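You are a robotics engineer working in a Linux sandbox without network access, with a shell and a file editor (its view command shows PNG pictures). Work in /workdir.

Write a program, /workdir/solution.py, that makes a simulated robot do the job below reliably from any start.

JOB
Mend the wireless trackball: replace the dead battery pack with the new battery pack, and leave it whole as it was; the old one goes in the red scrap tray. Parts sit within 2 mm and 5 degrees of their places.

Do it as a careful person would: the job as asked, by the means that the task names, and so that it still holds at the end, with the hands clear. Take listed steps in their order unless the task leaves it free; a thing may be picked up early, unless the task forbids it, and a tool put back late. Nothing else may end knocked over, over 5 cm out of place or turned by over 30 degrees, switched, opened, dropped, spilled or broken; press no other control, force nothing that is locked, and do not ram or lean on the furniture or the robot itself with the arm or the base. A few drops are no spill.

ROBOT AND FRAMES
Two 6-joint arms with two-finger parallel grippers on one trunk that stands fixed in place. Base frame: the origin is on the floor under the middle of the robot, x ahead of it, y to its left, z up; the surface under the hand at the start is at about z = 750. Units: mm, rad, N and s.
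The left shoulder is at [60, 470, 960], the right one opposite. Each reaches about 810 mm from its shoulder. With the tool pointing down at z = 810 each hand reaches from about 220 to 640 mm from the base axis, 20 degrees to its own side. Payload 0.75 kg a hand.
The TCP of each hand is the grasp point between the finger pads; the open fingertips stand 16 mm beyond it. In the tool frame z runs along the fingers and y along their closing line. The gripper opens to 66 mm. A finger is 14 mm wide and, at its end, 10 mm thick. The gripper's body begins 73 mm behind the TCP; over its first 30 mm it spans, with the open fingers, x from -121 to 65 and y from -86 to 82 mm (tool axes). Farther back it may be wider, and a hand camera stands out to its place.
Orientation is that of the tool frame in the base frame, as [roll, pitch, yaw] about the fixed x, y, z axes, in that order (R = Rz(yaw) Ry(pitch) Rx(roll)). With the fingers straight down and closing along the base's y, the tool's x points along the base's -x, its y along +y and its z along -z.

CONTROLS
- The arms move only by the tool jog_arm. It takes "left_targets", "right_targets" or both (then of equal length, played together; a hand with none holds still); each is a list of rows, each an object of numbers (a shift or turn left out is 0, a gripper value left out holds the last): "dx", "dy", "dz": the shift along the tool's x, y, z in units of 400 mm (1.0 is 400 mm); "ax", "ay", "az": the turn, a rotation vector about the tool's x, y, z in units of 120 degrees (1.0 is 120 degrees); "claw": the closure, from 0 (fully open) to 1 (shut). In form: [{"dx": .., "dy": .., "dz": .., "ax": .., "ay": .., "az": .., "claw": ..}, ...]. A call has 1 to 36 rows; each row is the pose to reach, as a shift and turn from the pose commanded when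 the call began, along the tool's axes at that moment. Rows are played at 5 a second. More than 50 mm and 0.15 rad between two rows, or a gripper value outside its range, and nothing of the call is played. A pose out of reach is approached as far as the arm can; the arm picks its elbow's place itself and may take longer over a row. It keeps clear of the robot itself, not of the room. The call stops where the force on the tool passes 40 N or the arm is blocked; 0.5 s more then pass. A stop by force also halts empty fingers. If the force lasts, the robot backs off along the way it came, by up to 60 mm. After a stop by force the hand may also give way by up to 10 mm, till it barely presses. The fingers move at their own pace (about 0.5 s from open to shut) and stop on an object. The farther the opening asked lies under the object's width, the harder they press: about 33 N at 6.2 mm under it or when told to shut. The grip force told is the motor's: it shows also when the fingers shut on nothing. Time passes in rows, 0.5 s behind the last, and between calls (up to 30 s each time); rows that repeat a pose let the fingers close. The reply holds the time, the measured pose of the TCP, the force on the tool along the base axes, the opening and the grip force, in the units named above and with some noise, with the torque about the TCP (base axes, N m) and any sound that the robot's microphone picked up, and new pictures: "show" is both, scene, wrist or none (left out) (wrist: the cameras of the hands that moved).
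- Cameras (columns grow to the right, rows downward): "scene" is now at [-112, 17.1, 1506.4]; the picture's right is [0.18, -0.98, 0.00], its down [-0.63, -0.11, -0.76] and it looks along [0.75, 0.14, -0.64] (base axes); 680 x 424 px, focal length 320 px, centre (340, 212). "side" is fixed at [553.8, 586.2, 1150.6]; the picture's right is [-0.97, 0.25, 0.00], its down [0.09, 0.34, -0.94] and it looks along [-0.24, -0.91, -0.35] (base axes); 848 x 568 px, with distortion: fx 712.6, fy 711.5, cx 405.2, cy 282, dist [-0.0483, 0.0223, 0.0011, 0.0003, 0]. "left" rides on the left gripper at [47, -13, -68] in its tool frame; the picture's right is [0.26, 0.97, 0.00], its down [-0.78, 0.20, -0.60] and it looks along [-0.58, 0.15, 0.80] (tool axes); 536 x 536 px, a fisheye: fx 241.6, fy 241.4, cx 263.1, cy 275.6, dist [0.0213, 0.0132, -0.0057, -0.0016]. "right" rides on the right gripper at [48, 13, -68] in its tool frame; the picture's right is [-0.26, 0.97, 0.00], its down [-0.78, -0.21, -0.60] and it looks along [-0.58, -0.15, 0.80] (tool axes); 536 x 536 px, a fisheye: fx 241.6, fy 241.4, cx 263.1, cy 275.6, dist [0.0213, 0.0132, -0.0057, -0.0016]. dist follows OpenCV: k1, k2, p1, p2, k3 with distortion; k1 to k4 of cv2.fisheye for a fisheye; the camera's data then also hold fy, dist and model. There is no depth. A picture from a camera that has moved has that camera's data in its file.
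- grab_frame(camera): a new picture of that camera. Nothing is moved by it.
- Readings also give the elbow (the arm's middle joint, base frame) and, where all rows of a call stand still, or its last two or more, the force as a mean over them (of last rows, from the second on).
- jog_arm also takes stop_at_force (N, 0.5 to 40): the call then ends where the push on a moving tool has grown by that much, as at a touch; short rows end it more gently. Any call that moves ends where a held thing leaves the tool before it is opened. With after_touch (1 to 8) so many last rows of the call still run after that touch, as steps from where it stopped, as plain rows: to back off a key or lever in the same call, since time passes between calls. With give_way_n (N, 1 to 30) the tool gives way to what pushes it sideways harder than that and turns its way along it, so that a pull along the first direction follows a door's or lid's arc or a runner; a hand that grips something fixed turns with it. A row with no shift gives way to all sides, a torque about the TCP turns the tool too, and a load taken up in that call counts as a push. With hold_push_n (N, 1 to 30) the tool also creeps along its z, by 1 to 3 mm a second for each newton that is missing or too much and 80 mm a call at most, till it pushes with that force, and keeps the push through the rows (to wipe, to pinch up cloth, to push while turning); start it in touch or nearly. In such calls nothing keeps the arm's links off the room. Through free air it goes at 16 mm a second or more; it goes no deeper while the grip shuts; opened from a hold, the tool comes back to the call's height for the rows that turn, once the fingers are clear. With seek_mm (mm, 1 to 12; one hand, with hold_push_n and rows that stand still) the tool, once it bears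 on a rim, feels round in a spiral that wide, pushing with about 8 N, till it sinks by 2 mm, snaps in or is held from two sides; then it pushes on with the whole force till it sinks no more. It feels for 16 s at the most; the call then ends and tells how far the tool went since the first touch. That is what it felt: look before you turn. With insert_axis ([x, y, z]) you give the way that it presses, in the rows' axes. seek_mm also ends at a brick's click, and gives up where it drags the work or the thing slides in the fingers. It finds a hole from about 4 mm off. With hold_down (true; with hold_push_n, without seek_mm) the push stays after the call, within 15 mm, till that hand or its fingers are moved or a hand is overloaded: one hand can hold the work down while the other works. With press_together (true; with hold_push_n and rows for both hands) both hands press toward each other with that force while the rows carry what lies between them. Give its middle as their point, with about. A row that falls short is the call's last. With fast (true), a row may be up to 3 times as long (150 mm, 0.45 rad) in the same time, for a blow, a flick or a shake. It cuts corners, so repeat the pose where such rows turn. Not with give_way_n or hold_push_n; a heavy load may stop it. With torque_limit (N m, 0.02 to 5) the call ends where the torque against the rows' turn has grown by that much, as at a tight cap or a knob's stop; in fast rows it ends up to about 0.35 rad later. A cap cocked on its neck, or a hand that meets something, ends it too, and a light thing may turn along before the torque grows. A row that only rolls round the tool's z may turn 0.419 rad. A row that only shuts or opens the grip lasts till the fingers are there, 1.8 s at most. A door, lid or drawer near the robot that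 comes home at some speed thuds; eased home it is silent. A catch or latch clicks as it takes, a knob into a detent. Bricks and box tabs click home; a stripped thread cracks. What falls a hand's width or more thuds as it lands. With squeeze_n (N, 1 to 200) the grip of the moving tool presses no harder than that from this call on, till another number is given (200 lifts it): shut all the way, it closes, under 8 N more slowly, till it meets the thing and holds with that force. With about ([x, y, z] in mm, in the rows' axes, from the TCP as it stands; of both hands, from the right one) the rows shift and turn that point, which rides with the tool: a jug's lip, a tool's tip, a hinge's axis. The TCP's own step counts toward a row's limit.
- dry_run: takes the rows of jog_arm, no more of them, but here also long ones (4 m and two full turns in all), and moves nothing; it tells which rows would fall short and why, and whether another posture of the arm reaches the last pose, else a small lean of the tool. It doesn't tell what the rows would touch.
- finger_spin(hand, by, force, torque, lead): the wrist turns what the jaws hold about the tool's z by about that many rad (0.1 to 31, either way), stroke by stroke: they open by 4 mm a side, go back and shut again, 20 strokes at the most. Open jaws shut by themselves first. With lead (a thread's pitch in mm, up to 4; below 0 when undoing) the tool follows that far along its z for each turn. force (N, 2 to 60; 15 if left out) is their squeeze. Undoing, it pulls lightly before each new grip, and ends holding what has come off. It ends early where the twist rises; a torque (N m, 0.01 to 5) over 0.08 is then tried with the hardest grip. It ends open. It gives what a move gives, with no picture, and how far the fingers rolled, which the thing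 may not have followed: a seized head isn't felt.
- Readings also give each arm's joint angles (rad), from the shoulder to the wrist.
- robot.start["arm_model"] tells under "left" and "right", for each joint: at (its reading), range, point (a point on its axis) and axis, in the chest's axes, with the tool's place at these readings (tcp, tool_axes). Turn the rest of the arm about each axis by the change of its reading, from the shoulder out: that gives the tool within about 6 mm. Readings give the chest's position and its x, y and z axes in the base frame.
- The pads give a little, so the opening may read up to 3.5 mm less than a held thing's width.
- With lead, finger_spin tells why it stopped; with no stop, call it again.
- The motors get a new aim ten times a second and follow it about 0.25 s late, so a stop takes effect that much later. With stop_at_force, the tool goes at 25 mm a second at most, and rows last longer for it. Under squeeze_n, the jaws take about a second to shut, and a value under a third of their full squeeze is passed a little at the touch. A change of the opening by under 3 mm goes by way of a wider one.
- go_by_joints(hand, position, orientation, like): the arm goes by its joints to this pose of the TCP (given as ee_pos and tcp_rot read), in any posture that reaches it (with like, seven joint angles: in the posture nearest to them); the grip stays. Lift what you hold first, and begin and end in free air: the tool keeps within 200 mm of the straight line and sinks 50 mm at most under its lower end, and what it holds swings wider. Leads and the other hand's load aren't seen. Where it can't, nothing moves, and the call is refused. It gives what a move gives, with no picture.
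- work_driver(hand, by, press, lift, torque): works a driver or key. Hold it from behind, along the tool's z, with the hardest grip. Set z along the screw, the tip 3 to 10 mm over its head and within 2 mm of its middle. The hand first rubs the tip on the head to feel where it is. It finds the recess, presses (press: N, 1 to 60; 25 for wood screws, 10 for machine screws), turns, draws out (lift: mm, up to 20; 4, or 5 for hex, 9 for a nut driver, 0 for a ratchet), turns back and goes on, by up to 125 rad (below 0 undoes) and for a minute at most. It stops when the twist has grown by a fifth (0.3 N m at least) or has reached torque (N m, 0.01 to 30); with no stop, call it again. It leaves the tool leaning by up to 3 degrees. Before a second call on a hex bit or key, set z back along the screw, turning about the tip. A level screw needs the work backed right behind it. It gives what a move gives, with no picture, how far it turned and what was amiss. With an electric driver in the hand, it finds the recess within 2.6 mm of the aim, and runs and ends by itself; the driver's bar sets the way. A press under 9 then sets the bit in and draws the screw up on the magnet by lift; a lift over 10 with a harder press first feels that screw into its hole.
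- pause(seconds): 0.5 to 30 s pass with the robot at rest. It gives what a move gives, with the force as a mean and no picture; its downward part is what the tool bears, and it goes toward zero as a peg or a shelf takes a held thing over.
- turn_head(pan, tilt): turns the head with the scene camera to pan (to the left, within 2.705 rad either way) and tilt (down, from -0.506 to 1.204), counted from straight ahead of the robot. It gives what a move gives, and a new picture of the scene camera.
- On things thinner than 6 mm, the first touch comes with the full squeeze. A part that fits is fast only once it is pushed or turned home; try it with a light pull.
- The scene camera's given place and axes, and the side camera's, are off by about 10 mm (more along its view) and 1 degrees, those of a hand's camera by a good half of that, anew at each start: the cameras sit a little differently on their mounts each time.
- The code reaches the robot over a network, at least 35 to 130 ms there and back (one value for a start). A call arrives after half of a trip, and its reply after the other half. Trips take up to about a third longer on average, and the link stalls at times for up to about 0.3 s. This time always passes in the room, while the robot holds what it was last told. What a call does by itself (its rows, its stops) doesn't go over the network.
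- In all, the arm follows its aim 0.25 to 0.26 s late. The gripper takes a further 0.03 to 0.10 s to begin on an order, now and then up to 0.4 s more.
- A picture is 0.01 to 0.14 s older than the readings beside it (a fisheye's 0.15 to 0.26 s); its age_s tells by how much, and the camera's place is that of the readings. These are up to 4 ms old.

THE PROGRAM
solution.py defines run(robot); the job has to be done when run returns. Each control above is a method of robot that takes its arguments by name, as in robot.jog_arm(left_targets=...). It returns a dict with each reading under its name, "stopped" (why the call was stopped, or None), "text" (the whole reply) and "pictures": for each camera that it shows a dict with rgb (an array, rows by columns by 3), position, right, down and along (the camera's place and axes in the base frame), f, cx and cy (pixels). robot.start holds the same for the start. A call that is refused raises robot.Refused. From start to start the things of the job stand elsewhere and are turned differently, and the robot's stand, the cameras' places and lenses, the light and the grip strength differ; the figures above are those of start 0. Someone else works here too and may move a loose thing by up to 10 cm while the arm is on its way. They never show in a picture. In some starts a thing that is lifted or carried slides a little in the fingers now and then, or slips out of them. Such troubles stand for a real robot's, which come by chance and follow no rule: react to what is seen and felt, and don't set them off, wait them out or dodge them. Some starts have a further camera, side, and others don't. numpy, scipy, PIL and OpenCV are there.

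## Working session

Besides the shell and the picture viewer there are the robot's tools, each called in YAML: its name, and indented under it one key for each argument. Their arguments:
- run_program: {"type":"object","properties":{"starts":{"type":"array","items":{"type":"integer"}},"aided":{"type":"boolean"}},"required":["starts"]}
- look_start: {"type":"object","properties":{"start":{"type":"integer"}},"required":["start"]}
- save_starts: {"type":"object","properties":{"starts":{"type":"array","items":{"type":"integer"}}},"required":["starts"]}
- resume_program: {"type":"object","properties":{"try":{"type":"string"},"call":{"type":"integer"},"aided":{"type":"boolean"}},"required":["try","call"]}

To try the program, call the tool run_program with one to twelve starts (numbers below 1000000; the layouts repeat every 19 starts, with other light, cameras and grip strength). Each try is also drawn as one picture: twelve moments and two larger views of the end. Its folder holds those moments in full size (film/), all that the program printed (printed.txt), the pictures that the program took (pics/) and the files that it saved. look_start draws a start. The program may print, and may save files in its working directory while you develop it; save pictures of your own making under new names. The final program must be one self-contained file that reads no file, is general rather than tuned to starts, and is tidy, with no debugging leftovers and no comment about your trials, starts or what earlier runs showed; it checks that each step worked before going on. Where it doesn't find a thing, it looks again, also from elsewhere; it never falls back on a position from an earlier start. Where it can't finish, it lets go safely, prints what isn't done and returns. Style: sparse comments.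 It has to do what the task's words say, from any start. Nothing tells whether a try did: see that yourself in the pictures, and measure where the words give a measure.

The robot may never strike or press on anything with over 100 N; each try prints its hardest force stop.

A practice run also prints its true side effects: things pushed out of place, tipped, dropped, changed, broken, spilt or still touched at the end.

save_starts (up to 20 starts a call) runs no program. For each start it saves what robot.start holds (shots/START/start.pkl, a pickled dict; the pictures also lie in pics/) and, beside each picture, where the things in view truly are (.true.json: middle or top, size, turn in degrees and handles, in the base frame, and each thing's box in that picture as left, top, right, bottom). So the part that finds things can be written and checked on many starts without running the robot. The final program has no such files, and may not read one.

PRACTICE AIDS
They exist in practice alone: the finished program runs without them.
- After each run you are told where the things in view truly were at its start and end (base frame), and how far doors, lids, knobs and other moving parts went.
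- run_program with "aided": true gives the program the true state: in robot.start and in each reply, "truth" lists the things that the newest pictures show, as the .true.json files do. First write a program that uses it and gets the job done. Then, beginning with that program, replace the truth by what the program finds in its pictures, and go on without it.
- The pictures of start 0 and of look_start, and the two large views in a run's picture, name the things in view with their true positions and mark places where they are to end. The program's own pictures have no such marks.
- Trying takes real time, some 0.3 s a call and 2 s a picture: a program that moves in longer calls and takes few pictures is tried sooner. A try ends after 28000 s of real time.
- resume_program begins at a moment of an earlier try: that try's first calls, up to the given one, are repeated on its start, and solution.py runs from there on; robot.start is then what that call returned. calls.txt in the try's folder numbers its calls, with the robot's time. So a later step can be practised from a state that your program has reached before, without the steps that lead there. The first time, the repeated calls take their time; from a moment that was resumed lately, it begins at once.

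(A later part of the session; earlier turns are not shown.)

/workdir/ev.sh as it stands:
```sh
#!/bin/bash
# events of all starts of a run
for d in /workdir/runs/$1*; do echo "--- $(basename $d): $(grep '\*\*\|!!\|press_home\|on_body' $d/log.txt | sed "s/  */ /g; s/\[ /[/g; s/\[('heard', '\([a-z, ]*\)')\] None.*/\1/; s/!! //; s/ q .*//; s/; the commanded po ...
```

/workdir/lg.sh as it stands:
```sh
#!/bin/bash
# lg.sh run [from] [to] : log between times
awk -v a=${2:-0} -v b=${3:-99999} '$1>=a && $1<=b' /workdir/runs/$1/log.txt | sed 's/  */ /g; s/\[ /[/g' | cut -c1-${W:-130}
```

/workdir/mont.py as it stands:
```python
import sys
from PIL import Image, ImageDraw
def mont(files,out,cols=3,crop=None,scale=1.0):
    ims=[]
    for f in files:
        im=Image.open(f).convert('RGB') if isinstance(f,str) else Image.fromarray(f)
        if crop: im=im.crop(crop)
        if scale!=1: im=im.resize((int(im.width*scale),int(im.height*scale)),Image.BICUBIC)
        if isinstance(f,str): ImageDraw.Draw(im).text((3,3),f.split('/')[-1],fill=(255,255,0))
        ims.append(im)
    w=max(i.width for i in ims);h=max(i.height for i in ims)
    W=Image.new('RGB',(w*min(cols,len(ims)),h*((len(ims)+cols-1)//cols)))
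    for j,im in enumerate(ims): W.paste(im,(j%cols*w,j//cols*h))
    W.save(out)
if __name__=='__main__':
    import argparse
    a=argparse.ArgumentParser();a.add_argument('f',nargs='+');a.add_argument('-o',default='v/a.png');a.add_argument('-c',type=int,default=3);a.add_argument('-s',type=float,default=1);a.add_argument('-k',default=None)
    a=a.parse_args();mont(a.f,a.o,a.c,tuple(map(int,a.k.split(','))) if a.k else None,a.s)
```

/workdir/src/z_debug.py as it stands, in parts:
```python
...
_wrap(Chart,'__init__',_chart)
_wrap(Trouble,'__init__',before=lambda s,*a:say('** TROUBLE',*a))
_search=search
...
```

run_program:
  starts: [3,4,6,7,8,9,12,13,14,15,16,17]

```text
start 3: the program ran to its end; ended at 427 s after 254 calls; force stops 0; side effects: none; picture: runs/027_start3/film.png
truly, at the start (base frame, mm): wireless trackball middle [383.0, 10.0, 772.0], turned -124.0 degrees; new battery pack middle [392.0, 152.0, 757.0], turned 169.0 degrees; palm cover middle [358.0, 27.0, 775.0], turned -124.0 degrees; red scrap tray top [390.0, -135.0, 754.0], turned -90.0 degrees; scrap tray middle [390.0, -135.0, 760.0], turned -90.0 degrees; lid middle [670.0, 45.0, 960.0], turned -90.0 degrees; instruction card middle [375.0, -270.0, 751.0], turned -92.0 degrees; mug middle [610.0, 145.0, 797.0], turned -150.0 degrees; sponge middle [568.0, 275.0, 766.0]; water bottle middle [670.0, 45.0, 856.0], turned -90.0 degrees
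truly, at the end (base frame, mm): wireless trackball middle [386.0, 13.0, 772.0], turned -121.0 degrees; new battery pack middle [365.0, 25.0, 765.0], turned -121.0 degrees; palm cover middle [359.0, 29.0, 775.0], turned -121.0 degrees; dead battery pack middle [391.0, -133.0, 761.0], turned 11.0 degrees; red scrap tray top [390.0, -135.0, 754.0], turned -90.0 degrees; instruction card middle [375.0, -270.0, 751.0], turned -92.0 degrees; scrap tray middle [390.0, -135.0, 760.0], turned -90.0 degrees; sponge middle [568.0, 275.0, 766.0]; red game controller right stick middle [621.0, 419.0, 801.0], turned to 0.0 degrees (shut -22.0, open 22.0); cross screwdriver middle [575.0, -265.0, 765.0], turned -76.0 degrees; red game controller middle [607.0, 445.0, 771.0], turned -90.0 degrees; red game controller button 2 middle [641.0, 382.0, 789.0], slid to -0.0 (shut 0.0, open 2.0)
truly, parts that move: red game controller right stick turns from -22 (shut) to 22 (open) degrees: 0 at the start, 0 to 0 on the way, 0 at the end; red game controller left stick turns from -22 (shut) to 22 (open) degrees: 0 at the start, 0 to 0 on the way, 0 at the end; print button slides from 0 (shut) to 2 (open) mm: -0 at the start, -0 to -0 on the way, -0 at the end; top pedestal drawer slides from 0 (shut) to 455 (open) mm: 0 at the start, 0 to 0 on the way, 0 at the end; red game controller button 3 slides from 0 (shut) to 2 (open) mm: -0 at the start, -0 to -0 on the way, -0 at the end; red game controller button 2 slides from 0 (shut) to 2 (open) mm: -0 at the start, -0 to -0 on the way, -0 at the end; red game controller button 4 slides from 0 (shut) to 2 (open) mm: -0 at the start, -0 to -0 on the way, -0 at the end; red game controller direction pad slides from 0 (shut) to 2 (open) mm: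 -0 at the start, -0 to -0 on the way, -0 at the end
While fitting the new pack: the new pack is not where it was
Done.

start 4: the program ran to its end; ended at 239 s after 136 calls; force stops 0; side effects: none; picture: runs/027_start4/film.png
truly, at the start (base frame, mm): wireless trackball middle [450.0, -55.0, 772.0], turned -88.0 degrees; new battery pack middle [397.0, 98.0, 757.0], turned 83.0 degrees; palm cover middle [419.0, -56.0, 775.0], turned -88.0 degrees; red scrap tray top [440.0, -185.0, 754.0], turned -90.0 degrees; scrap tray middle [440.0, -185.0, 760.0], turned -90.0 degrees; instruction card middle [432.0, -350.0, 751.0], turned -97.0 degrees; sponge middle [618.0, 225.0, 766.0]; lid middle [720.0, -5.0, 960.0], turned -90.0 degrees; mug middle [660.0, 95.0, 797.0], turned -150.0 degrees; water bottle middle [720.0, -5.0, 856.0], turned -90.0 degrees
truly, at the end (base frame, mm): wireless trackball middle [393.0, -73.0, 772.0], turned -4.0 degrees; new battery pack middle [397.0, 98.0, 757.0], turned 83.0 degrees; palm cover middle [478.0, -45.0, 764.0], turned -2.0 degrees; dead battery pack middle [439.0, -184.0, 761.0], turned -5.0 degrees; red scrap tray top [440.0, -185.0, 754.0], turned -90.0 degrees; instruction card middle [432.0, -350.0, 751.0], turned -97.0 degrees; scrap tray middle [440.0, -185.0, 760.0], turned -90.0 degrees; cross screwdriver middle [625.0, -315.0, 765.0], turned -76.0 degrees
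truly, parts that move: top pedestal drawer slides from 0 (shut) to 455 (open) mm: 0 at the start, 0 to 0 on the way, 0 at the end; print button slides from 0 (shut) to 2 (open) mm: -0 at the start, -0 to -0 on the way, -0 at the end; red game controller right stick turns from -22 (shut) to 22 (open) degrees: 0 at the start, 0 to 0 on the way, 0 at the end
While fitting the new pack: no hand can take the new pack to its place
While fitting the new pack: no hand can take the new pack to its place
While fitting the new pack: no hand can take the new pack to its place
Not done: fitting the new pack, closing the cover, putting the trackball back

start 6: the program ran to its end; ended at 377 s after 228 calls; force stops 0; side effects: none; picture: runs/027_start6/film.png
truly, at the start (base frame, mm): wireless trackball middle [395.0, 40.0, 772.0], turned -93.0 degrees; new battery pack middle [322.0, 136.0, 757.0], turned -139.0 degrees; palm cover middle [364.0, 41.0, 775.0], turned -93.0 degrees; red scrap tray top [332.0, -86.0, 754.0], turned -21.0 degrees; scrap tray middle [332.0, -86.0, 760.0], turned -21.0 degrees; instruction card middle [359.0, -254.0, 751.0], turned -91.0 degrees; lid middle [620.0, 45.0, 960.0], turned -90.0 degrees; cross screwdriver middle [525.0, -265.0, 765.0], turned -76.0 degrees; sponge middle [518.0, 275.0, 766.0]; game case middle [600.0, -86.0, 785.0], turned -101.0 degrees; mug middle [560.0, 145.0, 797.0], turned -150.0 degrees; game case middle [600.0, -83.0, 771.0], turned -84.0 degrees; game case middle [600.0, -80.0, 757.0], turned -95.0 degrees; water bottle middle [620.0, 45.0, 856.0], turned -90.0 degrees; print button middle [632.0, 254.0, 803.0], slid to -0.0 (shut 0.0, open 2.0); red game controller right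 stick middle [571.0, 419.0, 801.0], turned to 0.0 degrees (shut -22.0, open 22.0)
truly, at the end (base frame, mm): wireless trackball middle [395.0, 43.0, 772.0], turned -93.0 degrees; new battery pack middle [371.0, 44.0, 765.0], turned -92.0 degrees; palm cover middle [364.0, 44.0, 775.0], turned -92.0 degrees; dead battery pack middle [322.0, -94.0, 761.0], turned -178.0 degrees; red scrap tray top [332.0, -86.0, 754.0], turned -21.0 degrees; instruction card middle [359.0, -254.0, 751.0], turned -91.0 degrees; red game controller right stick middle [571.0, 419.0, 801.0], turned to 0.0 degrees (shut -22.0, open 22.0); sponge middle [518.0, 275.0, 766.0]; red game controller middle [557.0, 445.0, 771.0], turned -90.0 degrees; cross screwdriver middle [525.0, -265.0, 765.0], turned -76.0 degrees; red game controller button 2 middle [591.0, 382.0, 789.0], slid to -0.0 (shut 0.0, open 2.0); red game controller button 1 middle [602.0, 393.0, 787.0], slid to -0.0 (shut 0.0, open 2.0); red game controller left stick middle [594.0, 497.0, 796.0], turned to 0.0 degrees (shut -22.0, open 22.0); scrap tray middle [332.0, -86.0, 760.0], turned -21.0 degrees; marker pen middle [525.0, 610.0, 759.0], turned -102.0 degrees; red game controller right shoulder button middle [614.0, 396.0, 773.0], slid to -0.0 (shut 0.0, open 2.0)
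truly, parts that move: print button slides from 0 (shut) to 2 (open) mm: -0 at the start, -0 to -0 on the way, -0 at the end; red game controller right stick turns from -22 (shut) to 22 (open) degrees: 0 at the start, 0 to 0 on the way, 0 at the end; red game controller direction pad slides from 0 (shut) to 2 (open) mm: -0 at the start, -0 to -0 on the way, -0 at the end; label printer lid turns from 0 (shut) to 105 (open) degrees: -0 at the start, -0 to -0 on the way, -0 at the end; red game controller left stick turns from -22 (shut) to 22 (open) degrees: 0 at the start, 0 to 0 on the way, 0 at the end; screen cleaner spray bottle trigger turns from 0 (shut) to 20 (open) degrees: -0 at the start, -0 to -0 on the way, -0 at the end; red game controller button 2 slides from 0 (shut) to 2 (open) mm: -0 at the start, -0 to -0 on the way, -0 at the end; red game controller button 1 slides from 0 (shut) to 2 (open) mm: -0 at the start, -0 to -0 on the way, -0 at the end
While scrapping the dead pack: the scrap tray is not where it was
Done.

start 7: the program ran to its end; ended at 397 s after 248 calls; force stops 0; side effects: none; picture: runs/027_start7/film.png
truly, at the start (base frame, mm): wireless trackball middle [378.0, -26.0, 772.0], turned -116.0 degrees; new battery pack middle [398.0, 65.0, 757.0], turned 44.0 degrees; palm cover middle [351.0, -13.0, 775.0], turned -116.0 degrees; red scrap tray top [355.0, -184.0, 754.0], turned -40.0 degrees; scrap tray middle [355.0, -184.0, 760.0], turned -40.0 degrees; instruction card middle [354.0, -373.0, 751.0], turned -102.0 degrees; lid middle [620.0, -55.0, 960.0], turned -90.0 degrees; cross screwdriver middle [525.0, -365.0, 765.0], turned -76.0 degrees; game case middle [600.0, -186.0, 785.0],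 turned -101.0 degrees; game case middle [600.0, -183.0, 771.0], turned -84.0 degrees; game case middle [600.0, -180.0, 757.0], turned -95.0 degrees; water bottle middle [620.0, -55.0, 856.0], turned -90.0 degrees; sponge middle [518.0, 175.0, 766.0]; mug middle [560.0, 45.0, 797.0], turned -150.0 degrees
truly, at the end (base frame, mm): wireless trackball middle [378.0, -29.0, 772.0], turned -122.0 degrees; new battery pack middle [358.0, -16.0, 765.0], turned -122.0 degrees; palm cover middle [352.0, -12.0, 775.0], turned -122.0 degrees; dead battery pack middle [355.0, -184.0, 761.0], turned 4.0 degrees; red scrap tray top [355.0, -184.0, 754.0], turned -40.0 degrees; instruction card middle [354.0, -373.0, 751.0], turned -102.0 degrees; scrap tray middle [355.0, -184.0, 760.0], turned -40.0 degrees; cross screwdriver middle [525.0, -365.0, 765.0], turned -76.0 degrees; marker pen middle [525.0, 510.0, 759.0], turned -102.0 degrees; red game controller right stick middle [571.0, 319.0, 801.0], turned to 0.0 degrees (shut -22.0, open 22.0); red game controller middle [557.0, 345.0, 771.0], turned -90.0 degrees; sponge middle [518.0, 175.0, 766.0]
truly, parts that move: red game controller direction pad slides from 0 (shut) to 2 (open) mm: -0 at the start, -0 to -0 on the way, -0 at the end; red game controller right stick turns from -22 (shut) to 22 (open) degrees: 0 at the start, 0 to 0 on the way, 0 at the end; red game controller left stick turns from -22 (shut) to 22 (open) degrees: 0 at the start, 0 to 0 on the way, 0 at the end; red game controller button 2 slides from 0 (shut) to 2 (open) mm: -0 at the start, -0 to -0 on the way, -0 at the end; red game controller button 1 slides from 0 (shut) to 2 (open) mm: -0 at the start, -0 to -0 on the way, -0 at the end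; red game controller left shoulder button slides from 0 (shut) to 2 (open) mm: -0 at the start, -0 to -0 on the way, -0 at the end; print button slides from 0 (shut) to 2 (open) mm: -0 at the start, -0 to -0 on the way, -0 at the end; duplicator power switch turns from -9 (shut) to 9 (open) degrees: -9 at the start, -9 to -9 on the way, -9 at the end
While fitting the new pack: the trackball is not where it was
Done.

start 8: the program ran to its end; ended at 420 s after 250 calls; force stops 0; side effects: none; picture: runs/027_start8/film.png
truly, at the start (base frame, mm): wireless trackball middle [439.0, -1.0, 772.0], turned -91.0 degrees; new battery pack middle [467.0, 143.0, 757.0], turned 2.0 degrees; palm cover middle [409.0, 0.0, 775.0], turned -91.0 degrees; red scrap tray top [390.0, -135.0, 754.0], turned -90.0 degrees; scrap tray middle [390.0, -135.0, 760.0], turned -90.0 degrees; instruction card middle [389.0, -301.0, 751.0], turned -92.0 degrees; cross screwdriver middle [575.0, -265.0, 765.0], turned -76.0 degrees; game case middle [650.0, -86.0, 785.0], turned -101.0 degrees; lid middle [670.0, 45.0, 960.0], turned -90.0 degrees; game case middle [650.0, -83.0, 771.0], turned -84.0 degrees; game case middle [650.0, -80.0, 757.0], turned -95.0 degrees; water bottle middle [670.0, 45.0, 856.0], turned -90.0 degrees; mug middle [610.0, 145.0, 797.0], turned -150.0 degrees
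truly, at the end (base frame, mm): wireless trackball middle [442.0, 26.0, 772.0], turned -89.0 degrees; new battery pack middle [418.0, 26.0, 765.0], turned -89.0 degrees; palm cover middle [411.0, 26.0, 775.0], turned -90.0 degrees; dead battery pack middle [388.0, -134.0, 761.0], turned 10.0 degrees; red scrap tray top [390.0, -135.0, 754.0], turned -90.0 degrees; instruction card middle [389.0, -301.0, 751.0], turned -92.0 degrees; scrap tray middle [390.0, -135.0, 760.0], turned -90.0 degrees; sponge middle [568.0, 275.0, 766.0]; red game controller right stick middle [621.0, 419.0, 801.0], turned to 0.0 degrees (shut -22.0, open 22.0); cross screwdriver middle [575.0, -265.0, 765.0], turned -76.0 degrees; red game controller button 3 middle [630.0, 393.0, 791.0], slid to -0.0 (shut 0.0, open 2.0); red game controller middle [607.0, 445.0, 771.0], turned -90.0 degrees; red game controller button 2 middle [641.0, 382.0, 789.0], slid to -0.0 (shut 0.0, open 2.0); red game controller button 4 middle [641.0, 404.0, 789.0], slid to -0.0 (shut 0.0, open 2.0)
truly, parts that move: red game controller right stick turns from -22 (shut) to 22 (open) degrees: 0 at the start, 0 to 0 on the way, 0 at the end; red game controller left stick turns from -22 (shut) to 22 (open) degrees: 0 at the start, 0 to 0 on the way, 0 at the end; print button slides from 0 (shut) to 2 (open) mm: -0 at the start, -0 to -0 on the way, -0 at the end; label printer lid turns from 0 (shut) to 105 (open) degrees: -0 at the start, -0 to -0 on the way, -0 at the end; red game controller button 3 slides from 0 (shut) to 2 (open) mm: -0 at the start, -0 to -0 on the way, -0 at the end; red game controller button 2 slides from 0 (shut) to 2 (open) mm: -0 at the start, -0 to -0 on the way, -0 at the end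; red game controller button 4 slides from 0 (shut) to 2 (open) mm: -0 at the start, -0 to -0 on the way, -0 at the end; top pedestal drawer slides from 0 (shut) to 455 (open) mm: 0 at the start, 0 to 0 on the way, 0 at the end
Done.

start 9: the program ran to its end; ended at 388 s after 237 calls; force stops 0; side effects: none; picture: runs/027_start9/film.png
truly, at the start (base frame, mm): wireless trackball middle [411.0, -33.0, 772.0], turned -100.0 degrees; new battery pack middle [349.0, 63.0, 757.0], turned -125.0 degrees; palm cover middle [381.0, -27.0, 775.0], turned -100.0 degrees; red scrap tray top [390.0, -135.0, 754.0], turned -90.0 degrees; instruction card middle [402.0, -293.0, 751.0], turned -95.0 degrees; scrap tray middle [390.0, -135.0, 760.0], turned -90.0 degrees; cross screwdriver middle [575.0, -265.0, 765.0], turned -76.0 degrees; lid middle [670.0, 45.0, 960.0], turned -90.0 degrees; mug middle [610.0, 145.0, 797.0], turned -150.0 degrees; sponge middle [568.0, 275.0, 766.0]; water bottle middle [670.0, 45.0, 856.0], turned -90.0 degrees; game case middle [650.0, -86.0, 785.0], turned -101.0 degrees; game case middle [650.0, -83.0, 771.0], turned -84.0 degrees; game case middle [650.0, -80.0, 757.0], turned -95.0 degrees; print button middle [682.0, 254.0, 803.0], slid to -0.0 (shut 0.0, open 2.0)
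truly, at the end (base frame, mm): wireless trackball middle [415.0, -37.0, 772.0], turned -98.0 degrees; new battery pack middle [391.0, -33.0, 765.0], turned -98.0 degrees; palm cover middle [385.0, -32.0, 775.0], turned -98.0 degrees; dead battery pack middle [390.0, -133.0, 761.0], turned 9.0 degrees; red scrap tray top [390.0, -135.0, 754.0], turned -90.0 degrees; instruction card middle [402.0, -293.0, 751.0], turned -95.0 degrees; scrap tray middle [390.0, -135.0, 760.0], turned -90.0 degrees; sponge middle [568.0, 275.0, 766.0]; red game controller right stick middle [621.0, 419.0, 801.0], turned to 0.0 degrees (shut -22.0, open 22.0); cross screwdriver middle [575.0, -265.0, 765.0], turned -76.0 degrees; red game controller direction pad middle [619.0, 471.0, 794.0], slid to -0.0 (shut 0.0, open 2.0); red game controller button 3 middle [630.0, 393.0, 791.0], slid to -0.0 (shut 0.0, open 2.0); red game controller middle [607.0, 445.0, 771.0], turned -90.0 degrees; red game controller button 2 middle [641.0, 382.0, 789.0], slid to -0.0 (shut 0.0, open 2.0); red game controller left stick middle [644.0, 497.0, 796.0], turned to 0.0 degrees (shut -22.0, open 22.0); red game controller button 1 middle [652.0, 393.0, 787.0], slid to -0.0 (shut 0.0, open 2.0)
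truly, parts that move: print button slides from 0 (shut) to 2 (open) mm: -0 at the start, -0 to -0 on the way, -0 at the end; red game controller right stick turns from -22 (shut) to 22 (open) degrees: 0 at the start, 0 to 0 on the way, 0 at the end; red game controller direction pad slides from 0 (shut) to 2 (open) mm: -0 at the start, -0 to -0 on the way, -0 at the end; red game controller button 2 slides from 0 (shut) to 2 (open) mm: -0 at the start, -0 to -0 on the way, -0 at the end; red game controller left stick turns from -22 (shut) to 22 (open) degrees: 0 at the start, 0 to 0 on the way, 0 at the end; red game controller button 1 slides from 0 (shut) to 2 (open) mm: -0 at the start, -0 to -0 on the way, -0 at the end; top pedestal drawer slides from 0 (shut) to 455 (open) mm: 0 at the start, 0 to 0 on the way, 0 at the end; red game controller button 3 slides from 0 (shut) to 2 (open) mm: -0 at the start, -0 to -0 on the way, -0 at the end
Done.

start 12: the program ran to its end; ended at 262 s after 140 calls; force stops 0; side effects: none; picture: runs/027_start12/film.png
truly, at the start (base frame, mm): wireless trackball middle [297.0, 78.0, 772.0], turned -96.0 degrees; new battery pack middle [413.0, -62.0, 757.0], turned 47.0 degrees; palm cover middle [266.0, 81.0, 775.0], turned -96.0 degrees; red scrap tray top [290.0, -135.0, 754.0], turned -90.0 degrees; scrap tray middle [290.0, -135.0, 760.0], turned -90.0 degrees; lid middle [570.0, 45.0, 960.0], turned -90.0 degrees; sponge middle [468.0, 275.0, 766.0]; mug middle [510.0, 145.0, 797.0], turned -150.0 degrees; print button middle [582.0, 254.0, 803.0], slid to -0.0 (shut 0.0, open 2.0); instruction card middle [308.0, -302.0, 751.0], turned -89.0 degrees; water bottle middle [570.0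, 45.0, 856.0], turned -90.0 degrees; cross screwdriver middle [475.0, -265.0, 765.0], turned -76.0 degrees; game case middle [550.0, -86.0, 785.0], turned -101.0 degrees; red game controller button 3 middle [530.0, 393.0, 791.0], slid to -0.0 (shut 0.0, open 2.0); red game controller button 2 middle [541.0, 382.0, 789.0], slid to -0.0 (shut 0.0, open 2.0); red game controller right stick middle [521.0, 419.0, 801.0], turned to 0.0 degrees (shut -22.0, open 22.0)
truly, at the end (base frame, mm): wireless trackball middle [343.0, 74.0, 772.0], turned 180.0 degrees; new battery pack middle [413.0, -62.0, 757.0], turned 47.0 degrees; palm cover middle [315.0, 214.0, 764.0], turned -179.0 degrees; dead battery pack middle [292.0, -143.0, 761.0], turned 176.0 degrees; red scrap tray top [290.0, -135.0, 754.0], turned -90.0 degrees; instruction card middle [308.0, -302.0, 751.0], turned -89.0 degrees; red game controller right stick middle [521.0, 419.0, 801.0], turned to 0.0 degrees (shut -22.0, open 22.0); red game controller direction pad middle [520.0, 471.0, 794.0], slid to -0.0 (shut 0.0, open 2.0); sponge middle [468.0, 275.0, 766.0]; red game controller button 3 middle [530.0, 393.0, 791.0], slid to -0.0 (shut 0.0, open 2.0); red game controller middle [507.0, 445.0, 771.0], turned -90.0 degrees; red game controller button 4 middle [541.0, 404.0, 789.0], slid to -0.0 (shut 0.0, open 2.0); red game controller button 2 middle [541.0, 382.0, 789.0], slid to -0.0 (shut 0.0, open 2.0); cross screwdriver middle [475.0, -265.0, 765.0], turned -76.0 degrees; red game controller left stick middle [544.0, 497.0, 796.0], turned to 0.0 degrees (shut -22.0, open 22.0); red game controller button 1 middle [552.0, 393.0, 787.0], slid to -0.0 (shut 0.0, open 2.0)
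truly, parts that move: print button slides from 0 (shut) to 2 (open) mm: -0 at the start, -0 to -0 on the way, -0 at the end; red game controller button 3 slides from 0 (shut) to 2 (open) mm: -0 at the start, -0 to -0 on the way, -0 at the end; red game controller button 2 slides from 0 (shut) to 2 (open) mm: -0 at the start, -0 to -0 on the way, -0 at the end; red game controller right stick turns from -22 (shut) to 22 (open) degrees: 0 at the start, 0 to 0 on the way, 0 at the end; red game controller button 1 slides from 0 (shut) to 2 (open) mm: -0 at the start, -0 to -0 on the way, -0 at the end; label printer lid turns from 0 (shut) to 105 (open) degrees: -0 at the start, -0 to -0 on the way, -0 at the end; red game controller direction pad slides from 0 (shut) to 2 (open) mm: -0 at the start, -0 to -0 on the way, -0 at the end; red game controller left stick turns from -22 (shut) to 22 (open) degrees: 0 at the start, 0 to 0 on the way, 0 at the end
While fitting the new pack: no hand can take the new pack to its place
While fitting the new pack: no hand can take the new pack to its place
While fitting the new pack: no hand can take the new pack to its place
Not done: fitting the new pack, closing the cover, putting the trackball back

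start 13: the program ran to its end; ended at 405 s after 208 calls; force stops 0; side effects: none; picture: runs/027_start13/film.png
truly, at the start (base frame, mm): wireless trackball middle [406.0, -59.0, 772.0], turned -104.0 degrees; new battery pack middle [269.0, -28.0, 757.0], turned 163.0 degrees; palm cover middle [376.0, -52.0, 775.0], turned -104.0 degrees; red scrap tray top [340.0, -185.0, 754.0], turned -90.0 degrees; scrap tray middle [340.0, -185.0, 760.0], turned -90.0 degrees; instruction card middle [363.0, -328.0, 751.0], turned -95.0 degrees; cross screwdriver middle [525.0, -315.0, 765.0], turned -76.0 degrees; lid middle [620.0, -5.0, 960.0], turned -90.0 degrees; game case middle [600.0, -136.0, 785.0], turned -101.0 degrees; game case middle [600.0, -133.0, 771.0], turned -84.0 degrees; game case middle [600.0, -130.0, 757.0], turned -95.0 degrees; mug middle [560.0, 95.0, 797.0], turned -150.0 degrees; water bottle middle [620.0, -5.0, 856.0], turned -90.0 degrees; sponge middle [518.0, 225.0, 766.0]
truly, at the end (base frame, mm): wireless trackball middle [386.0, -41.0, 772.0], turned -1.0 degrees; new battery pack middle [270.0, -33.0, 767.0], turned 164.0 degrees; palm cover middle [294.0, 65.0, 764.0], turned -1.0 degrees; dead battery pack middle [341.0, -183.0, 761.0], turned 14.0 degrees; red scrap tray top [341.0, -184.0, 754.0], turned -90.0 degrees; instruction card middle [363.0, -328.0, 751.0], turned -95.0 degrees; scrap tray middle [341.0, -184.0, 760.0], turned -90.0 degrees; red game controller right stick middle [571.0, 369.0, 801.0], turned to 0.0 degrees (shut -22.0, open 22.0); red game controller direction pad middle [570.0, 421.0, 794.0], slid to -0.0 (shut 0.0, open 2.0); cross screwdriver middle [525.0, -315.0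, 765.0], turned -76.0 degrees; red game controller home button middle [580.0, 395.0, 791.0], slid to -0.0 (shut 0.0, open 2.0); red game controller middle [557.0, 395.0, 771.0], turned -90.0 degrees; red game controller button 3 middle [580.0, 343.0, 791.0], slid to -0.0 (shut 0.0, open 2.0); sponge middle [518.0, 225.0, 766.0]; marker pen middle [525.0, 560.0, 759.0], turned -102.0 degrees; red game controller left stick middle [594.0, 447.0, 796.0], turned to 0.0 degrees (shut -22.0, open 22.0)
truly, parts that move: red game controller right stick turns from -22 (shut) to 22 (open) degrees: 0 at the start, 0 to 0 on the way, 0 at the end; red game controller left stick turns from -22 (shut) to 22 (open) degrees: 0 at the start, 0 to 0 on the way, 0 at the end; red game controller direction pad slides from 0 (shut) to 2 (open) mm: -0 at the start, -0 to -0 on the way, -0 at the end; print button slides from 0 (shut) to 2 (open) mm: -0 at the start, -0 to -0 on the way, -0 at the end; red game controller button 2 slides from 0 (shut) to 2 (open) mm: -0 at the start, -0 to -0 on the way, -0 at the end; label printer lid turns from 0 (shut) to 105 (open) degrees: -0 at the start, -0 to -0 on the way, -0 at the end; duplicator power switch turns from -9 (shut) to 9 (open) degrees: -9 at the start, -9 to -9 on the way, -9 at the end; red game controller button 3 slides from 0 (shut) to 2 (open) mm: -0 at the start, -0 to -0 on the way, -0 at the end
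While fitting the new pack: the fingers did not shut on the new pack
While fitting the new pack: the new pack is not to be seen
While fitting the new pack: the new pack is not to be seen
Not done: fitting the new pack, closing the cover, putting the trackball back

start 14: the program ran to its end; ended at 393 s after 243 calls; force stops 0; side effects: none; picture: runs/027_start14/film.png
truly, at the start (base frame, mm): wireless trackball middle [420.0, -36.0, 772.0], turned -96.0 degrees; new battery pack middle [431.0, 93.0, 757.0], turned -172.0 degrees; palm cover middle [390.0, -33.0, 775.0], turned -96.0 degrees; red scrap tray top [288.0, -97.0, 754.0], turned -177.0 degrees; scrap tray middle [288.0, -97.0, 760.0], turned -177.0 degrees; lid middle [620.0, -5.0, 960.0], turned -90.0 degrees; instruction card middle [343.0, -358.0, 751.0], turned -90.0 degrees; mug middle [560.0, 95.0, 797.0], turned -150.0 degrees; sponge middle [518.0, 225.0, 766.0]; cross screwdriver middle [525.0, -315.0, 765.0], turned -76.0 degrees; game case middle [600.0, -136.0, 785.0], turned -101.0 degrees; water bottle middle [620.0, -5.0, 856.0], turned -90.0 degrees; game case middle [600.0, -133.0, 771.0], turned -84.0 degrees; game case middle [600.0, -130.0, 757.0], turned -95.0 degrees
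truly, at the end (base frame, mm): wireless trackball middle [422.0, -40.0, 772.0], turned -97.0 degrees; new battery pack middle [399.0, -37.0, 765.0], turned -97.0 degrees; palm cover middle [392.0, -36.0, 775.0], turned -97.0 degrees; dead battery pack middle [289.0, -95.0, 761.0], turned 14.0 degrees; red scrap tray top [288.0, -97.0, 754.0], turned -177.0 degrees; instruction card middle [343.0, -358.0, 751.0], turned -90.0 degrees; cross screwdriver middle [525.0, -315.0, 765.0], turned -76.0 degrees; red game controller right stick middle [571.0, 369.0, 801.0], turned to 0.0 degrees (shut -22.0, open 22.0); red game controller direction pad middle [570.0, 421.0, 794.0], slid to -0.0 (shut 0.0, open 2.0); scrap tray middle [288.0, -97.0, 760.0], turned -177.0 degrees; red game controller middle [557.0, 395.0, 771.0], turned -90.0 degrees; sponge middle [518.0, 225.0, 766.0]; red game controller button 3 middle [580.0, 343.0, 791.0], slid to -0.0 (shut 0.0, open 2.0); marker pen middle [525.0, 560.0, 759.0], turned -102.0 degrees; red game controller button 4 middle [591.0, 354.0, 789.0], slid to -0.0 (shut 0.0, open 2.0); red game controller left stick middle [594.0, 447.0, 796.0], turned to 0.0 degrees (shut -22.0, open 22.0)
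truly, parts that move: red game controller right stick turns from -22 (shut) to 22 (open) degrees: 0 at the start, 0 to 0 on the way, 0 at the end; red game controller direction pad slides from 0 (shut) to 2 (open) mm: -0 at the start, -0 to -0 on the way, -0 at the end; red game controller left stick turns from -22 (shut) to 22 (open) degrees: 0 at the start, 0 to 0 on the way, 0 at the end; clone button slides from 0 (shut) to 2 (open) mm: -0 at the start, -0 to -0 on the way, -0 at the end; duplicator power switch turns from -9 (shut) to 9 (open) degrees: -9 at the start, -9 to -9 on the way, -9 at the end; print button slides from 0 (shut) to 2 (open) mm: -0 at the start, -0 to -0 on the way, -0 at the end; label printer lid turns from 0 (shut) to 105 (open) degrees: -0 at the start, -0 to -0 on the way, -0 at the end; red game controller button 2 slides from 0 (shut) to 2 (open) mm: -0 at the start, -0 to -0 on the way, -0 at the end
Done.

start 15: the program ran to its end; ended at 419 s after 251 calls; force stops 0; side effects: none; picture: runs/027_start15/film.png
truly, at the start (base frame, mm): wireless trackball middle [373.0, 33.0, 772.0], turned -110.0 degrees; new battery pack middle [305.0, 207.0, 757.0], turned 49.0 degrees; palm cover middle [345.0, 43.0, 775.0], turned -110.0 degrees; red scrap tray top [340.0, -135.0, 754.0], turned -90.0 degrees; sponge middle [518.0, 275.0, 766.0]; scrap tray middle [340.0, -135.0, 760.0], turned -90.0 degrees; mug middle [560.0, 145.0, 797.0], turned -150.0 degrees; print button middle [632.0, 254.0, 803.0], slid to -0.0 (shut 0.0, open 2.0); red game controller right stick middle [571.0, 419.0, 801.0], turned to 0.0 degrees (shut -22.0, open 22.0); lid middle [620.0, 45.0, 960.0], turned -90.0 degrees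; instruction card middle [344.0, -290.0, 751.0], turned -90.0 degrees; red game controller direction pad middle [570.0, 471.0, 794.0], slid to -0.0 (shut 0.0, open 2.0); red game controller middle [557.0, 445.0, 771.0], turned -90.0 degrees; label printer lid middle [709.0, 280.0, 833.0], turned to -0.0 degrees (shut 0.0, open 105.0); water bottle middle [620.0, 45.0, 856.0], turned -90.0 degrees; cross screwdriver middle [525.0, -265.0, 765.0], turned -76.0 degrees
truly, at the end (base frame, mm): wireless trackball middle [381.0, 29.0, 772.0], turned -109.0 degrees; new battery pack middle [358.0, 37.0, 765.0], turned -109.0 degrees; palm cover middle [352.0, 39.0, 775.0], turned -110.0 degrees; dead battery pack middle [341.0, -133.0, 761.0], turned 11.0 degrees; red scrap tray top [340.0, -135.0, 754.0], turned -90.0 degrees; instruction card middle [344.0, -290.0, 751.0], turned -90.0 degrees; sponge middle [518.0, 275.0, 766.0]; red game controller right stick middle [571.0, 419.0, 801.0], turned to 0.0 degrees (shut -22.0, open 22.0); scrap tray middle [340.0, -135.0, 760.0], turned -90.0 degrees; cross screwdriver middle [525.0, -265.0, 765.0], turned -76.0 degrees; red game controller middle [557.0, 445.0, 771.0], turned -90.0 degrees; red game controller button 2 middle [591.0, 382.0, 789.0], slid to -0.0 (shut 0.0, open 2.0); red game controller button 1 middle [602.0, 393.0, 787.0], slid to -0.0 (shut 0.0, open 2.0); red game controller left stick middle [594.0, 497.0, 796.0], turned to 0.0 degrees (shut -22.0, open 22.0); marker pen middle [525.0, 610.0, 759.0], turned -102.0 degrees; red game controller right shoulder button middle [614.0, 396.0, 773.0], slid to -0.0 (shut 0.0, open 2.0)
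truly, parts that move: print button slides from 0 (shut) to 2 (open) mm: -0 at the start, -0 to -0 on the way, -0 at the end; red game controller right stick turns from -22 (shut) to 22 (open) degrees: 0 at the start, 0 to 0 on the way, 0 at the end; red game controller direction pad slides from 0 (shut) to 2 (open) mm: -0 at the start, -0 to -0 on the way, -0 at the end; label printer lid turns from 0 (shut) to 105 (open) degrees: -0 at the start, -0 to -0 on the way, -0 at the end; red game controller left stick turns from -22 (shut) to 22 (open) degrees: 0 at the start, 0 to 0 on the way, 0 at the end; clone button slides from 0 (shut) to 2 (open) mm: -0 at the start, -0 to -0 on the way, -0 at the end; screen cleaner spray bottle trigger turns from 0 (shut) to 20 (open) degrees: -0 at the start, -0 to -0 on the way, -0 at the end; red game controller button 3 slides from 0 (shut) to 2 (open) mm: -0 at the start, -0 to -0 on the way, -0 at the end
Done.

start 16: the program ran to its end; ended at 422 s after 248 calls; force stops 0; side effects: none; picture: runs/027_start16/film.png
truly, at the start (base frame, mm): wireless trackball middle [384.0, 119.0, 772.0], turned -38.0 degrees; new battery pack middle [323.0, 6.0, 757.0], turned 60.0 degrees; palm cover middle [365.0, 95.0, 775.0], turned -38.0 degrees; red scrap tray top [298.0, -100.0, 754.0], turned 10.0 degrees; scrap tray middle [298.0, -100.0, 760.0], turned 10.0 degrees; lid middle [620.0, -5.0, 960.0], turned -90.0 degrees; sponge middle [518.0, 225.0, 766.0]; instruction card middle [347.0, -282.0, 751.0], turned -81.0 degrees; mug middle [560.0, 95.0, 797.0], turned -150.0 degrees; print button middle [632.0, 204.0, 803.0], slid to -0.0 (shut 0.0, open 2.0); water bottle middle [620.0,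 -5.0, 856.0], turned -90.0 degrees; red game controller right stick middle [571.0, 369.0, 801.0], turned to 0.0 degrees (shut -22.0, open 22.0); game case middle [600.0, -136.0, 785.0], turned -101.0 degrees; game case middle [600.0, -133.0, 771.0], turned -84.0 degrees
truly, at the end (base frame, mm): wireless trackball middle [310.0, 108.0, 772.0], turned -38.0 degrees; new battery pack middle [295.0, 89.0, 765.0], turned -38.0 degrees; palm cover middle [291.0, 84.0, 775.0], turned -37.0 degrees; dead battery pack middle [299.0, -100.0, 761.0], turned -179.0 degrees; red scrap tray top [298.0, -100.0, 754.0], turned 10.0 degrees; instruction card middle [347.0, -282.0, 751.0], turned -81.0 degrees; red game controller right stick middle [571.0, 369.0, 801.0], turned to 0.0 degrees (shut -22.0, open 22.0); cross screwdriver middle [525.0, -315.0, 765.0], turned -76.0 degrees; red game controller middle [557.0, 395.0, 771.0], turned -90.0 degrees; red game controller button 3 middle [580.0, 343.0, 791.0], slid to -0.0 (shut 0.0, open 2.0); marker pen middle [525.0, 560.0, 759.0], turned -102.0 degrees; sponge middle [518.0, 225.0, 766.0]; red game controller left stick middle [594.0, 447.0, 796.0], turned to 0.0 degrees (shut -22.0, open 22.0); scrap tray middle [298.0, -100.0, 760.0], turned 10.0 degrees; red game controller button 4 middle [591.0, 354.0, 789.0], slid to -0.0 (shut 0.0, open 2.0); red game controller button 2 middle [591.0, 332.0, 789.0], slid to -0.0 (shut 0.0, open 2.0)
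truly, parts that move: print button slides from 0 (shut) to 2 (open) mm: -0 at the start, -0 to -0 on the way, -0 at the end; red game controller right stick turns from -22 (shut) to 22 (open) degrees: 0 at the start, 0 to 0 on the way, 0 at the end; red game controller direction pad slides from 0 (shut) to 2 (open) mm: -0 at the start, -0 to -0 on the way, -0 at the end; red game controller left stick turns from -22 (shut) to 22 (open) degrees: 0 at the start, 0 to 0 on the way, 0 at the end; label printer lid turns from 0 (shut) to 105 (open) degrees: -0 at the start, -0 to -0 on the way, -0 at the end; red game controller button 3 slides from 0 (shut) to 2 (open) mm: -0 at the start, -0 to -0 on the way, -0 at the end; red game controller button 2 slides from 0 (shut) to 2 (open) mm: -0 at the start, -0 to -0 on the way, -0 at the end; red game controller button 4 slides from 0 (shut) to 2 (open) mm: -0 at the start, -0 to -0 on the way, -0 at the end
While fitting the new pack: the new pack is not where it was
Done.

start 17: the program ran to its end; ended at 430 s after 256 calls; force stops 0; side effects: none; picture: runs/027_start17/film.png
truly, at the start (base frame, mm): wireless trackball middle [453.0, 62.0, 772.0], turned -82.0 degrees; new battery pack middle [358.0, -76.0, 757.0], turned -7.0 degrees; palm cover middle [423.0, 58.0, 775.0], turned -82.0 degrees; red scrap tray top [351.0, -182.0, 754.0], turned 9.0 degrees; scrap tray middle [351.0, -182.0, 760.0], turned 9.0 degrees; sponge middle [568.0, 175.0, 766.0]; instruction card middle [391.0, -338.0, 751.0], turned -84.0 degrees; red game controller right stick middle [621.0, 319.0, 801.0], turned to 0.0 degrees (shut -22.0, open 22.0); mug middle [610.0, 45.0, 797.0], turned -150.0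 degrees; lid middle [670.0, -55.0, 960.0], turned -90.0 degrees; print button middle [682.0, 154.0, 803.0], slid to -0.0 (shut 0.0, open 2.0); red game controller middle [607.0, 345.0, 771.0], turned -90.0 degrees; red game controller direction pad middle [619.0, 371.0, 794.0], slid to -0.0 (shut 0.0, open 2.0); red game controller left stick middle [644.0, 397.0, 796.0], turned to 0.0 degrees (shut -22.0, open 22.0); game case middle [650.0, -186.0, 785.0], turned -101.0 degrees; water bottle middle [670.0, -55.0, 856.0], turned -90.0 degrees
truly, at the end (base frame, mm): wireless trackball middle [447.0, 85.0, 772.0], turned -86.0 degrees; new battery pack middle [423.0, 83.0, 765.0], turned -86.0 degrees; palm cover middle [416.0, 83.0, 775.0], turned -86.0 degrees; dead battery pack middle [351.0, -182.0, 761.0], turned 4.0 degrees; red scrap tray top [351.0, -182.0, 754.0], turned 9.0 degrees; instruction card middle [391.0, -338.0, 751.0], turned -84.0 degrees; scrap tray middle [351.0, -182.0, 760.0], turned 9.0 degrees; cross screwdriver middle [575.0, -365.0, 765.0], turned -76.0 degrees; marker pen middle [575.0, 510.0, 759.0], turned -102.0 degrees; red game controller direction pad middle [619.0, 371.0, 794.0], slid to -0.0 (shut 0.0, open 2.0); red game controller right stick middle [621.0, 319.0, 801.0], turned to 0.0 degrees (shut -22.0, open 22.0); red game controller home button middle [630.0, 345.0, 791.0], slid to -0.0 (shut 0.0, open 2.0); red game controller middle [607.0, 345.0, 771.0], turned -90.0 degrees; red game controller left stick middle [644.0, 397.0, 796.0], turned to 0.0 degrees (shut -22.0, open 22.0); red game controller button 3 middle [630.0, 293.0, 791.0], slid to -0.0 (shut 0.0, open 2.0)
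truly, parts that move: red game controller right stick turns from -22 (shut) to 22 (open) degrees: 0 at the start, 0 to 0 on the way, 0 at the end; print button slides from 0 (shut) to 2 (open) mm: -0 at the start, -0 to -0 on the way, -0 at the end; red game controller direction pad slides from 0 (shut) to 2 (open) mm: -0 at the start, -0 to -0 on the way, -0 at the end; red game controller left stick turns from -22 (shut) to 22 (open) degrees: 0 at the start, 0 to 0 on the way, 0 at the end; label printer lid turns from 0 (shut) to 105 (open) degrees: -0 at the start, -0 to -0 on the way, -0 at the end; red game controller button 2 slides from 0 (shut) to 2 (open) mm: -0 at the start, -0 to -0 on the way, -0 at the end; red game controller button 3 slides from 0 (shut) to 2 (open) mm: -0 at the start, -0 to -0 on the way, -0 at the end; red game controller button 1 slides from 0 (shut) to 2 (open) mm: -0 at the start, -0 to -0 on the way, -0 at the end
Done.
```

```bash
cd /workdir && W=70 ./ev.sh 027 | sed 's/on_body[^;]*;//g; s/ == press_home [a-z]* / PH /g; s/\*\* TROUBLE/**/g'; W=125 ./lg.sh 027_start13 195 275
```

```text
--- 027_start12:  123.7 pop; 196.1 pop; 246.5 ** no hand can take the new pack to its place; 255.1 ** no hand can take the new pack to its place; 257.8 ** no hand can take the new pack to its place;
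--- 027_start13:  117.6 pop; 197.3 pop; 290.9 ** the fingers did not shut on the new pack; 346.8 ** the new pack is not to be seen; 400.5 ** the new pack is not to be seen;
--- 027_start14:  113.3 pop; 185.2 pop; 268.7 PH new pack; 274.8 snap; 278.4  333.0 snap; 337.3 
--- 027_start15:  127.3 pop; 194.1 pop; 279.0 PH new pack; 285.4 snap; 289.2  353.5 snap; 357.7 
--- 027_start16:  123.3 pop; 198.2 pop; 214.6 shifted in hand dead pack [0.3 -1.9 -2.5] [-7.3 -0.1 -0.4]; 257.1 ** the new pack is not where it was; 285.4 shifted in hand new pack [-0.5 2.7 -3.1] [6.8 0.3 -0.3]; 294.4 shifted in hand new pack [0.4 -2. 4.3] [-9.3 -0.9 0.1]; 305.7 PH new pack; 311.9 snap; 315.4  351.8 snap; 356.4 
--- 027_start17:  122.5 pop; 197.1 pop; 293.9 snap; 294.9 pop; 298.1  352.5 shifted in hand cover [0.4 0.8 -1.6] [5.9 0.1 0.2]; 363.4 snap, snap; 367.7 
--- 027_start3:  119.5 pop; 190.4 pop; 236.1 ** the new pack is not where it was; 296.6 PH new pack; 302.6 snap; 306.1  361.9 snap; 366.2 
--- 027_start4:  117.7 pop; 188.8 pop; 231.1 ** no hand can take the new pack to its place; 232.9 ** no hand can take the new pack to its place; 235.1 ** no hand can take the new pack to its place;
--- 027_start6:  121.8 pop; 194.3 pop; 225.2 ** the scrap tray is not where it was; 275.1 snap; 279.8  313.9 snap; 318.9 
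--- 027_start7:  118.0 pop; 178.2 pop; 255.3 ** the trackball is not where it was; 275.1 PH new pack; 281.3 snap; 284.9  336.1 snap; 340.4 
--- 027_start8:  129.1 pop; 198.3 pop; 276.3 PH new pack; 282.8 snap; 286.7  351.7 snap; 356.1 
--- 027_start9:  119.1 pop; 187.8 pop; 266.8 PH new pack; 272.9 snap; 276.6  323.7 snap; 328.3 
 197.3 !! [('heard', 'pop')] None [390.4 -17.8 797.8] 35.9
 197.3 move l [390.4 -17.8 797.8] err [0.4 -0.7 -3.1] [0.2 -0.1 -0.1] Fz 11.0 op 35.9 push 14
 200.0 move r [377.6 -72.5 804.3] err [-0.2 -0.1 -1.2] [-0. 0.1 -0. ] Fz -4.0 op 23.3 push 0
 202.3 move l [390.4 12.8 860.7] err [0.3 -0.1 -0.2] [-0. 0. -0.4] Fz -4.0 op 35.9 
 203.7 move l [391.7 13. 882.3] err [1.3 0.2 2.3] [-0.2 -0.4 0.4] Fz -4.0 op 35.9 
 208.0 move l [258.2 399.5 999.3] err [-1.8 -0.5 -0.7] [0.2 0.3 0.2] Fz 1.0 op 66.0 
 209.4 move r [377.9 -71. 826. ] err [-1.1 -0.2 -1.1] [0. 0.2 0.1] Fz -5.0 op 23.3 
 209.4 measure r [377.9 -43.4] 1.5 q 0.77 #38 bias [0 -1 4 16 30 -19]
 209.4 feel [-0. -0.1 0.5] [-179.6 -8.9 90.3] q 0.88 #39
 212.3 move r [348.2 -189.1 847.1] err [-0. 0.4 0.2] [-0. 0.2 -0.1] Fz -2.0 op 23.3 
 212.3 feel [-0.1 0.2 0.5] [-179.9 -9.8 89.8] q 0.88 #40
 212.3 measure r None q 0.37 #41 bias [0 -1 4 16 30 -19]
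 212.3 search [347. -185.] 130 ['0.50 (324,-173) 126', '0.30 (284,-196) 120'] 0.7s
 212.3 measure r None q 0.07 #42 bias [0 -1 4 16 30 -19]
 212.3 measure r None q 0.09 #43 bias [0 -1 4 16 30 -19]
 212.3 == locate scrap tray right
 215.1 move r [348.9 -189.4 880.9] err [0.7 -0.2 0.9] [-0. 0. -0.4] Fz -4.0 op 23.3 
 219.6 move r [329.6 -202.6 1000.3] err [0.6 -0.4 0.3] [0.1 -0.1 -0.2] Fz -4.0 op 23.3 
 219.6 search [347. -185.] 140 ['0.78 (324,-185) -174', '0.28 (364,-151) 121'] 0.6s
 219.6 measure r None q 0.49 #44 bias [0 -1 4 16 30 -19]
 219.6 search [380. 0.] 330 ['0.90 (357,-181) 84', '0.54 (318,-181) 114'] 0.8s
 223.4 move r [340.5 -199.1 999. ] err [1.1 -0.4 -1. ] [-0. 0. 0.1] Fz -3.0 op 23.3 
 223.4 search [357. -181.] 80 ['0.84 (329,-187) 96', '0.36 (363,-153) 132'] 0.5s
 223.4 measure r [336.7 -183.2] 92.5 q 0.84 #45 bias [0 -2 -3 14 30 -15]
 228.6 move r [339.1 -187.7 801.3] err [1.2 0.4 0.5] [0.1 -0.1 -0.3] Fz 2.0 op 23.3 
 228.6 measure r [334.4 -182.9] 91.2 q 0.89 #46 bias [0 1 -5 30 28 -19]
 228.6 feel [-0.1 -0.1 0.8] [179.9 -7.6 89.9] q 0.87 #47
 231.2 move r [336.1 -187.3 779. ] err [0.5 0.3 1.7] [0.3 -0. 0.1] Fz 6.0 op 23.3 push 0
 233.9 grip r (33.2,) 32.7 [336.1 -187. 779.2]
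 235.9 move r [335.7 -186.3 824.6] err [-0.5 0.7 -0.4] [0. 0.1 0.3] Fz -5.0 op 32.7 
 240.7 move r [325.9 -192.3 880.4] err [0.4 -0. 0.4] [0.1 -0.4 0.1] Fz -4.0 op 66.0 
 240.7 measure r [334.7 -180. ] 91.5 q 0.95 #48 bias [0 1 -9 25 32 -20]
 240.7 in tray True
 240.7 == install new pack
 240.7 == locate new pack
 240.7 search [380. 0.] 330 ['0.71 (702,13) -42', '0.64 (282,-19) 162'] 7.0s
 249.8 move r [270.6 -41.5 1000.8] err [-0.7 0.1 0.8] [0.2 -0.1 -0.1] Fz -3.0 op 66.0 
 249.8 search [282. -19.] 80 ['0.50 (258,-22) 168', '0.31 (263,-11) -36'] 1.1s
 249.8 measure r None q 0.54 #49 bias [0 1 -9 25 32 -20]
 249.8 measure r None q 0.18 #50 bias [0 1 -9 25 32 -20]
 253.8 move r [258.6 -399.6 1002.1] err [-1.4 0.4 2.1] [-0.1 0.4 0.3] Fz 1.0 op 66.0 
 256.7 move l [520.8 258.1 1000.1] err [0.3 -2.3 0.1] [0.1 0.1 0.2] Fz -2.0 op 66.0 
 256.7 search [604. 222.] 80 ['0.36 (671,187) -96', '0.24 (561,248) 180'] 0.9s
 256.7 measure l None q 0.39 #51 bias [0 1 5 -8 5 27]
 260.5 move l [261.2 400.8 998.7] err [1.2 0.8 -1.3] [0. -0.1 0. ] Fz 1.0 op 66.0 
 263.8 move r [313.7 -31. 1000.6] err [1.5 0.1 0.6] [0.1 0.1 -0.1] Fz -3.0 op 66.0 
 263.8 search [330 0] 220 ['0.50 (260,-24) 162', '0.23 (258,-10) 54'] 3.0s
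 263.8 measure r None q 0.00 #52 bias [0 1 -9 25 32 -20]
 267.6 move r [396.4 -91.9 999.6] err [-0.8 0.7 -0.4] [-0.1 0.1 -0.3] Fz -3.0 op 66.0 
 267.6 search [480 0] 220 ['0.63 (646,53) 144', '0.62 (656,19) 30'] 2.0s
 267.6 measure r None q 0.53 #53 bias [0 1 -9 25 32 -20]
 267.6 measure r None q 0.38 #54 bias [0 1 -9 25 32 -20]
 267.6 measure r None q 0.25 #55 bias [0 1 -9 25 32 -20]
 271.9 move r [311.6 -219.7 998.2] err [-0.8 -2.1 -1.8] [-0.2 0.3 -0.1] Fz 1.0 op 66.0 
 271.9 search [330 -200] 220 ['0.52 (255,-24) -103', '0.44 (540,-174) 108'] 2.1s
 271.9 measure r None q 0.58 #56 bias [0 1 -9 25 32 -20]
 271.9 measure r None q 0.50 #57 bias [0 1 -9 25 32 -20]
 271.9 measure r [248.4 -23.1] 74.8 q 0.61 #58 bias [0 0 -10 24 33 -20]
 271.9 == pick new pack right
```

```bash
cd /workdir && W=125 ./lg.sh 027_start13 272 300 | head -14; python3 mont.py runs/027_start13/fit0{41,44,49,52,53,58,59,60,61,62,63,64}.jpg -c 4 -s 1
```

```text
 278.8 move r [245.9 -23.7 871. ] err [-1.3 -0.9 0. ] [-0.1 -0.1 -0.3] Fz 0.0 op 66.0 
 278.8 measure r [255.4 -27.6] 75.2 q 0.57 #59 bias [0 3 -10 19 31 -19]
 281.3 move r [253.8 -27.8 814.5] err [-0.4 -0.4 -1.5] [0. -0.1 0.3] Fz 2.0 op 37.5 
 281.3 measure r [259.8 -22.7] 76.0 q 0.55 #60 bias [0 7 -12 18 5 -23]
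 283.3 move r [258.2 -22.6 784.9] err [-0.4 -0.2 -0. ] [-0.3 0.1 -0.2] Fz 2.0 op 37.5 
 283.3 measure r [262.8 -20.9] 76.9 q 0.63 #61 bias [0 7 -15 11 -11 -24]
 285.2 move r [262.5 -16.5 779.9] err [0.8 4.1 5. ] [1. -0.2 0.1] Fz 5.0 op 37.1 
 287.2 move r [263.1 -14.2 778.1] err [1.4 6.4 7.2] [1.7 -0.6 -0.2] Fz 9.0 op 38.0 push 0
 289.2 move r [261.7 -20.6 768.9] err [0. 0. -2.1] [-0.2 0. -0.1] Fz 2.0 op 37.5 push 0
 290.9 grip r (0, 25) 13.8 [261.7 -20.1 768.9]
 290.9 ** TROUBLE the fingers did not shut on the new pack
 290.9 == recover
 292.5 grip r (32,) 31.5 [262.4 -20.1 768.8]
 295.1 move r [262.1 -19.8 876.9] err [-0.3 0.4 -3.1] [-0.2 -0. -0.1] Fz -4.0 op 31.5 
```

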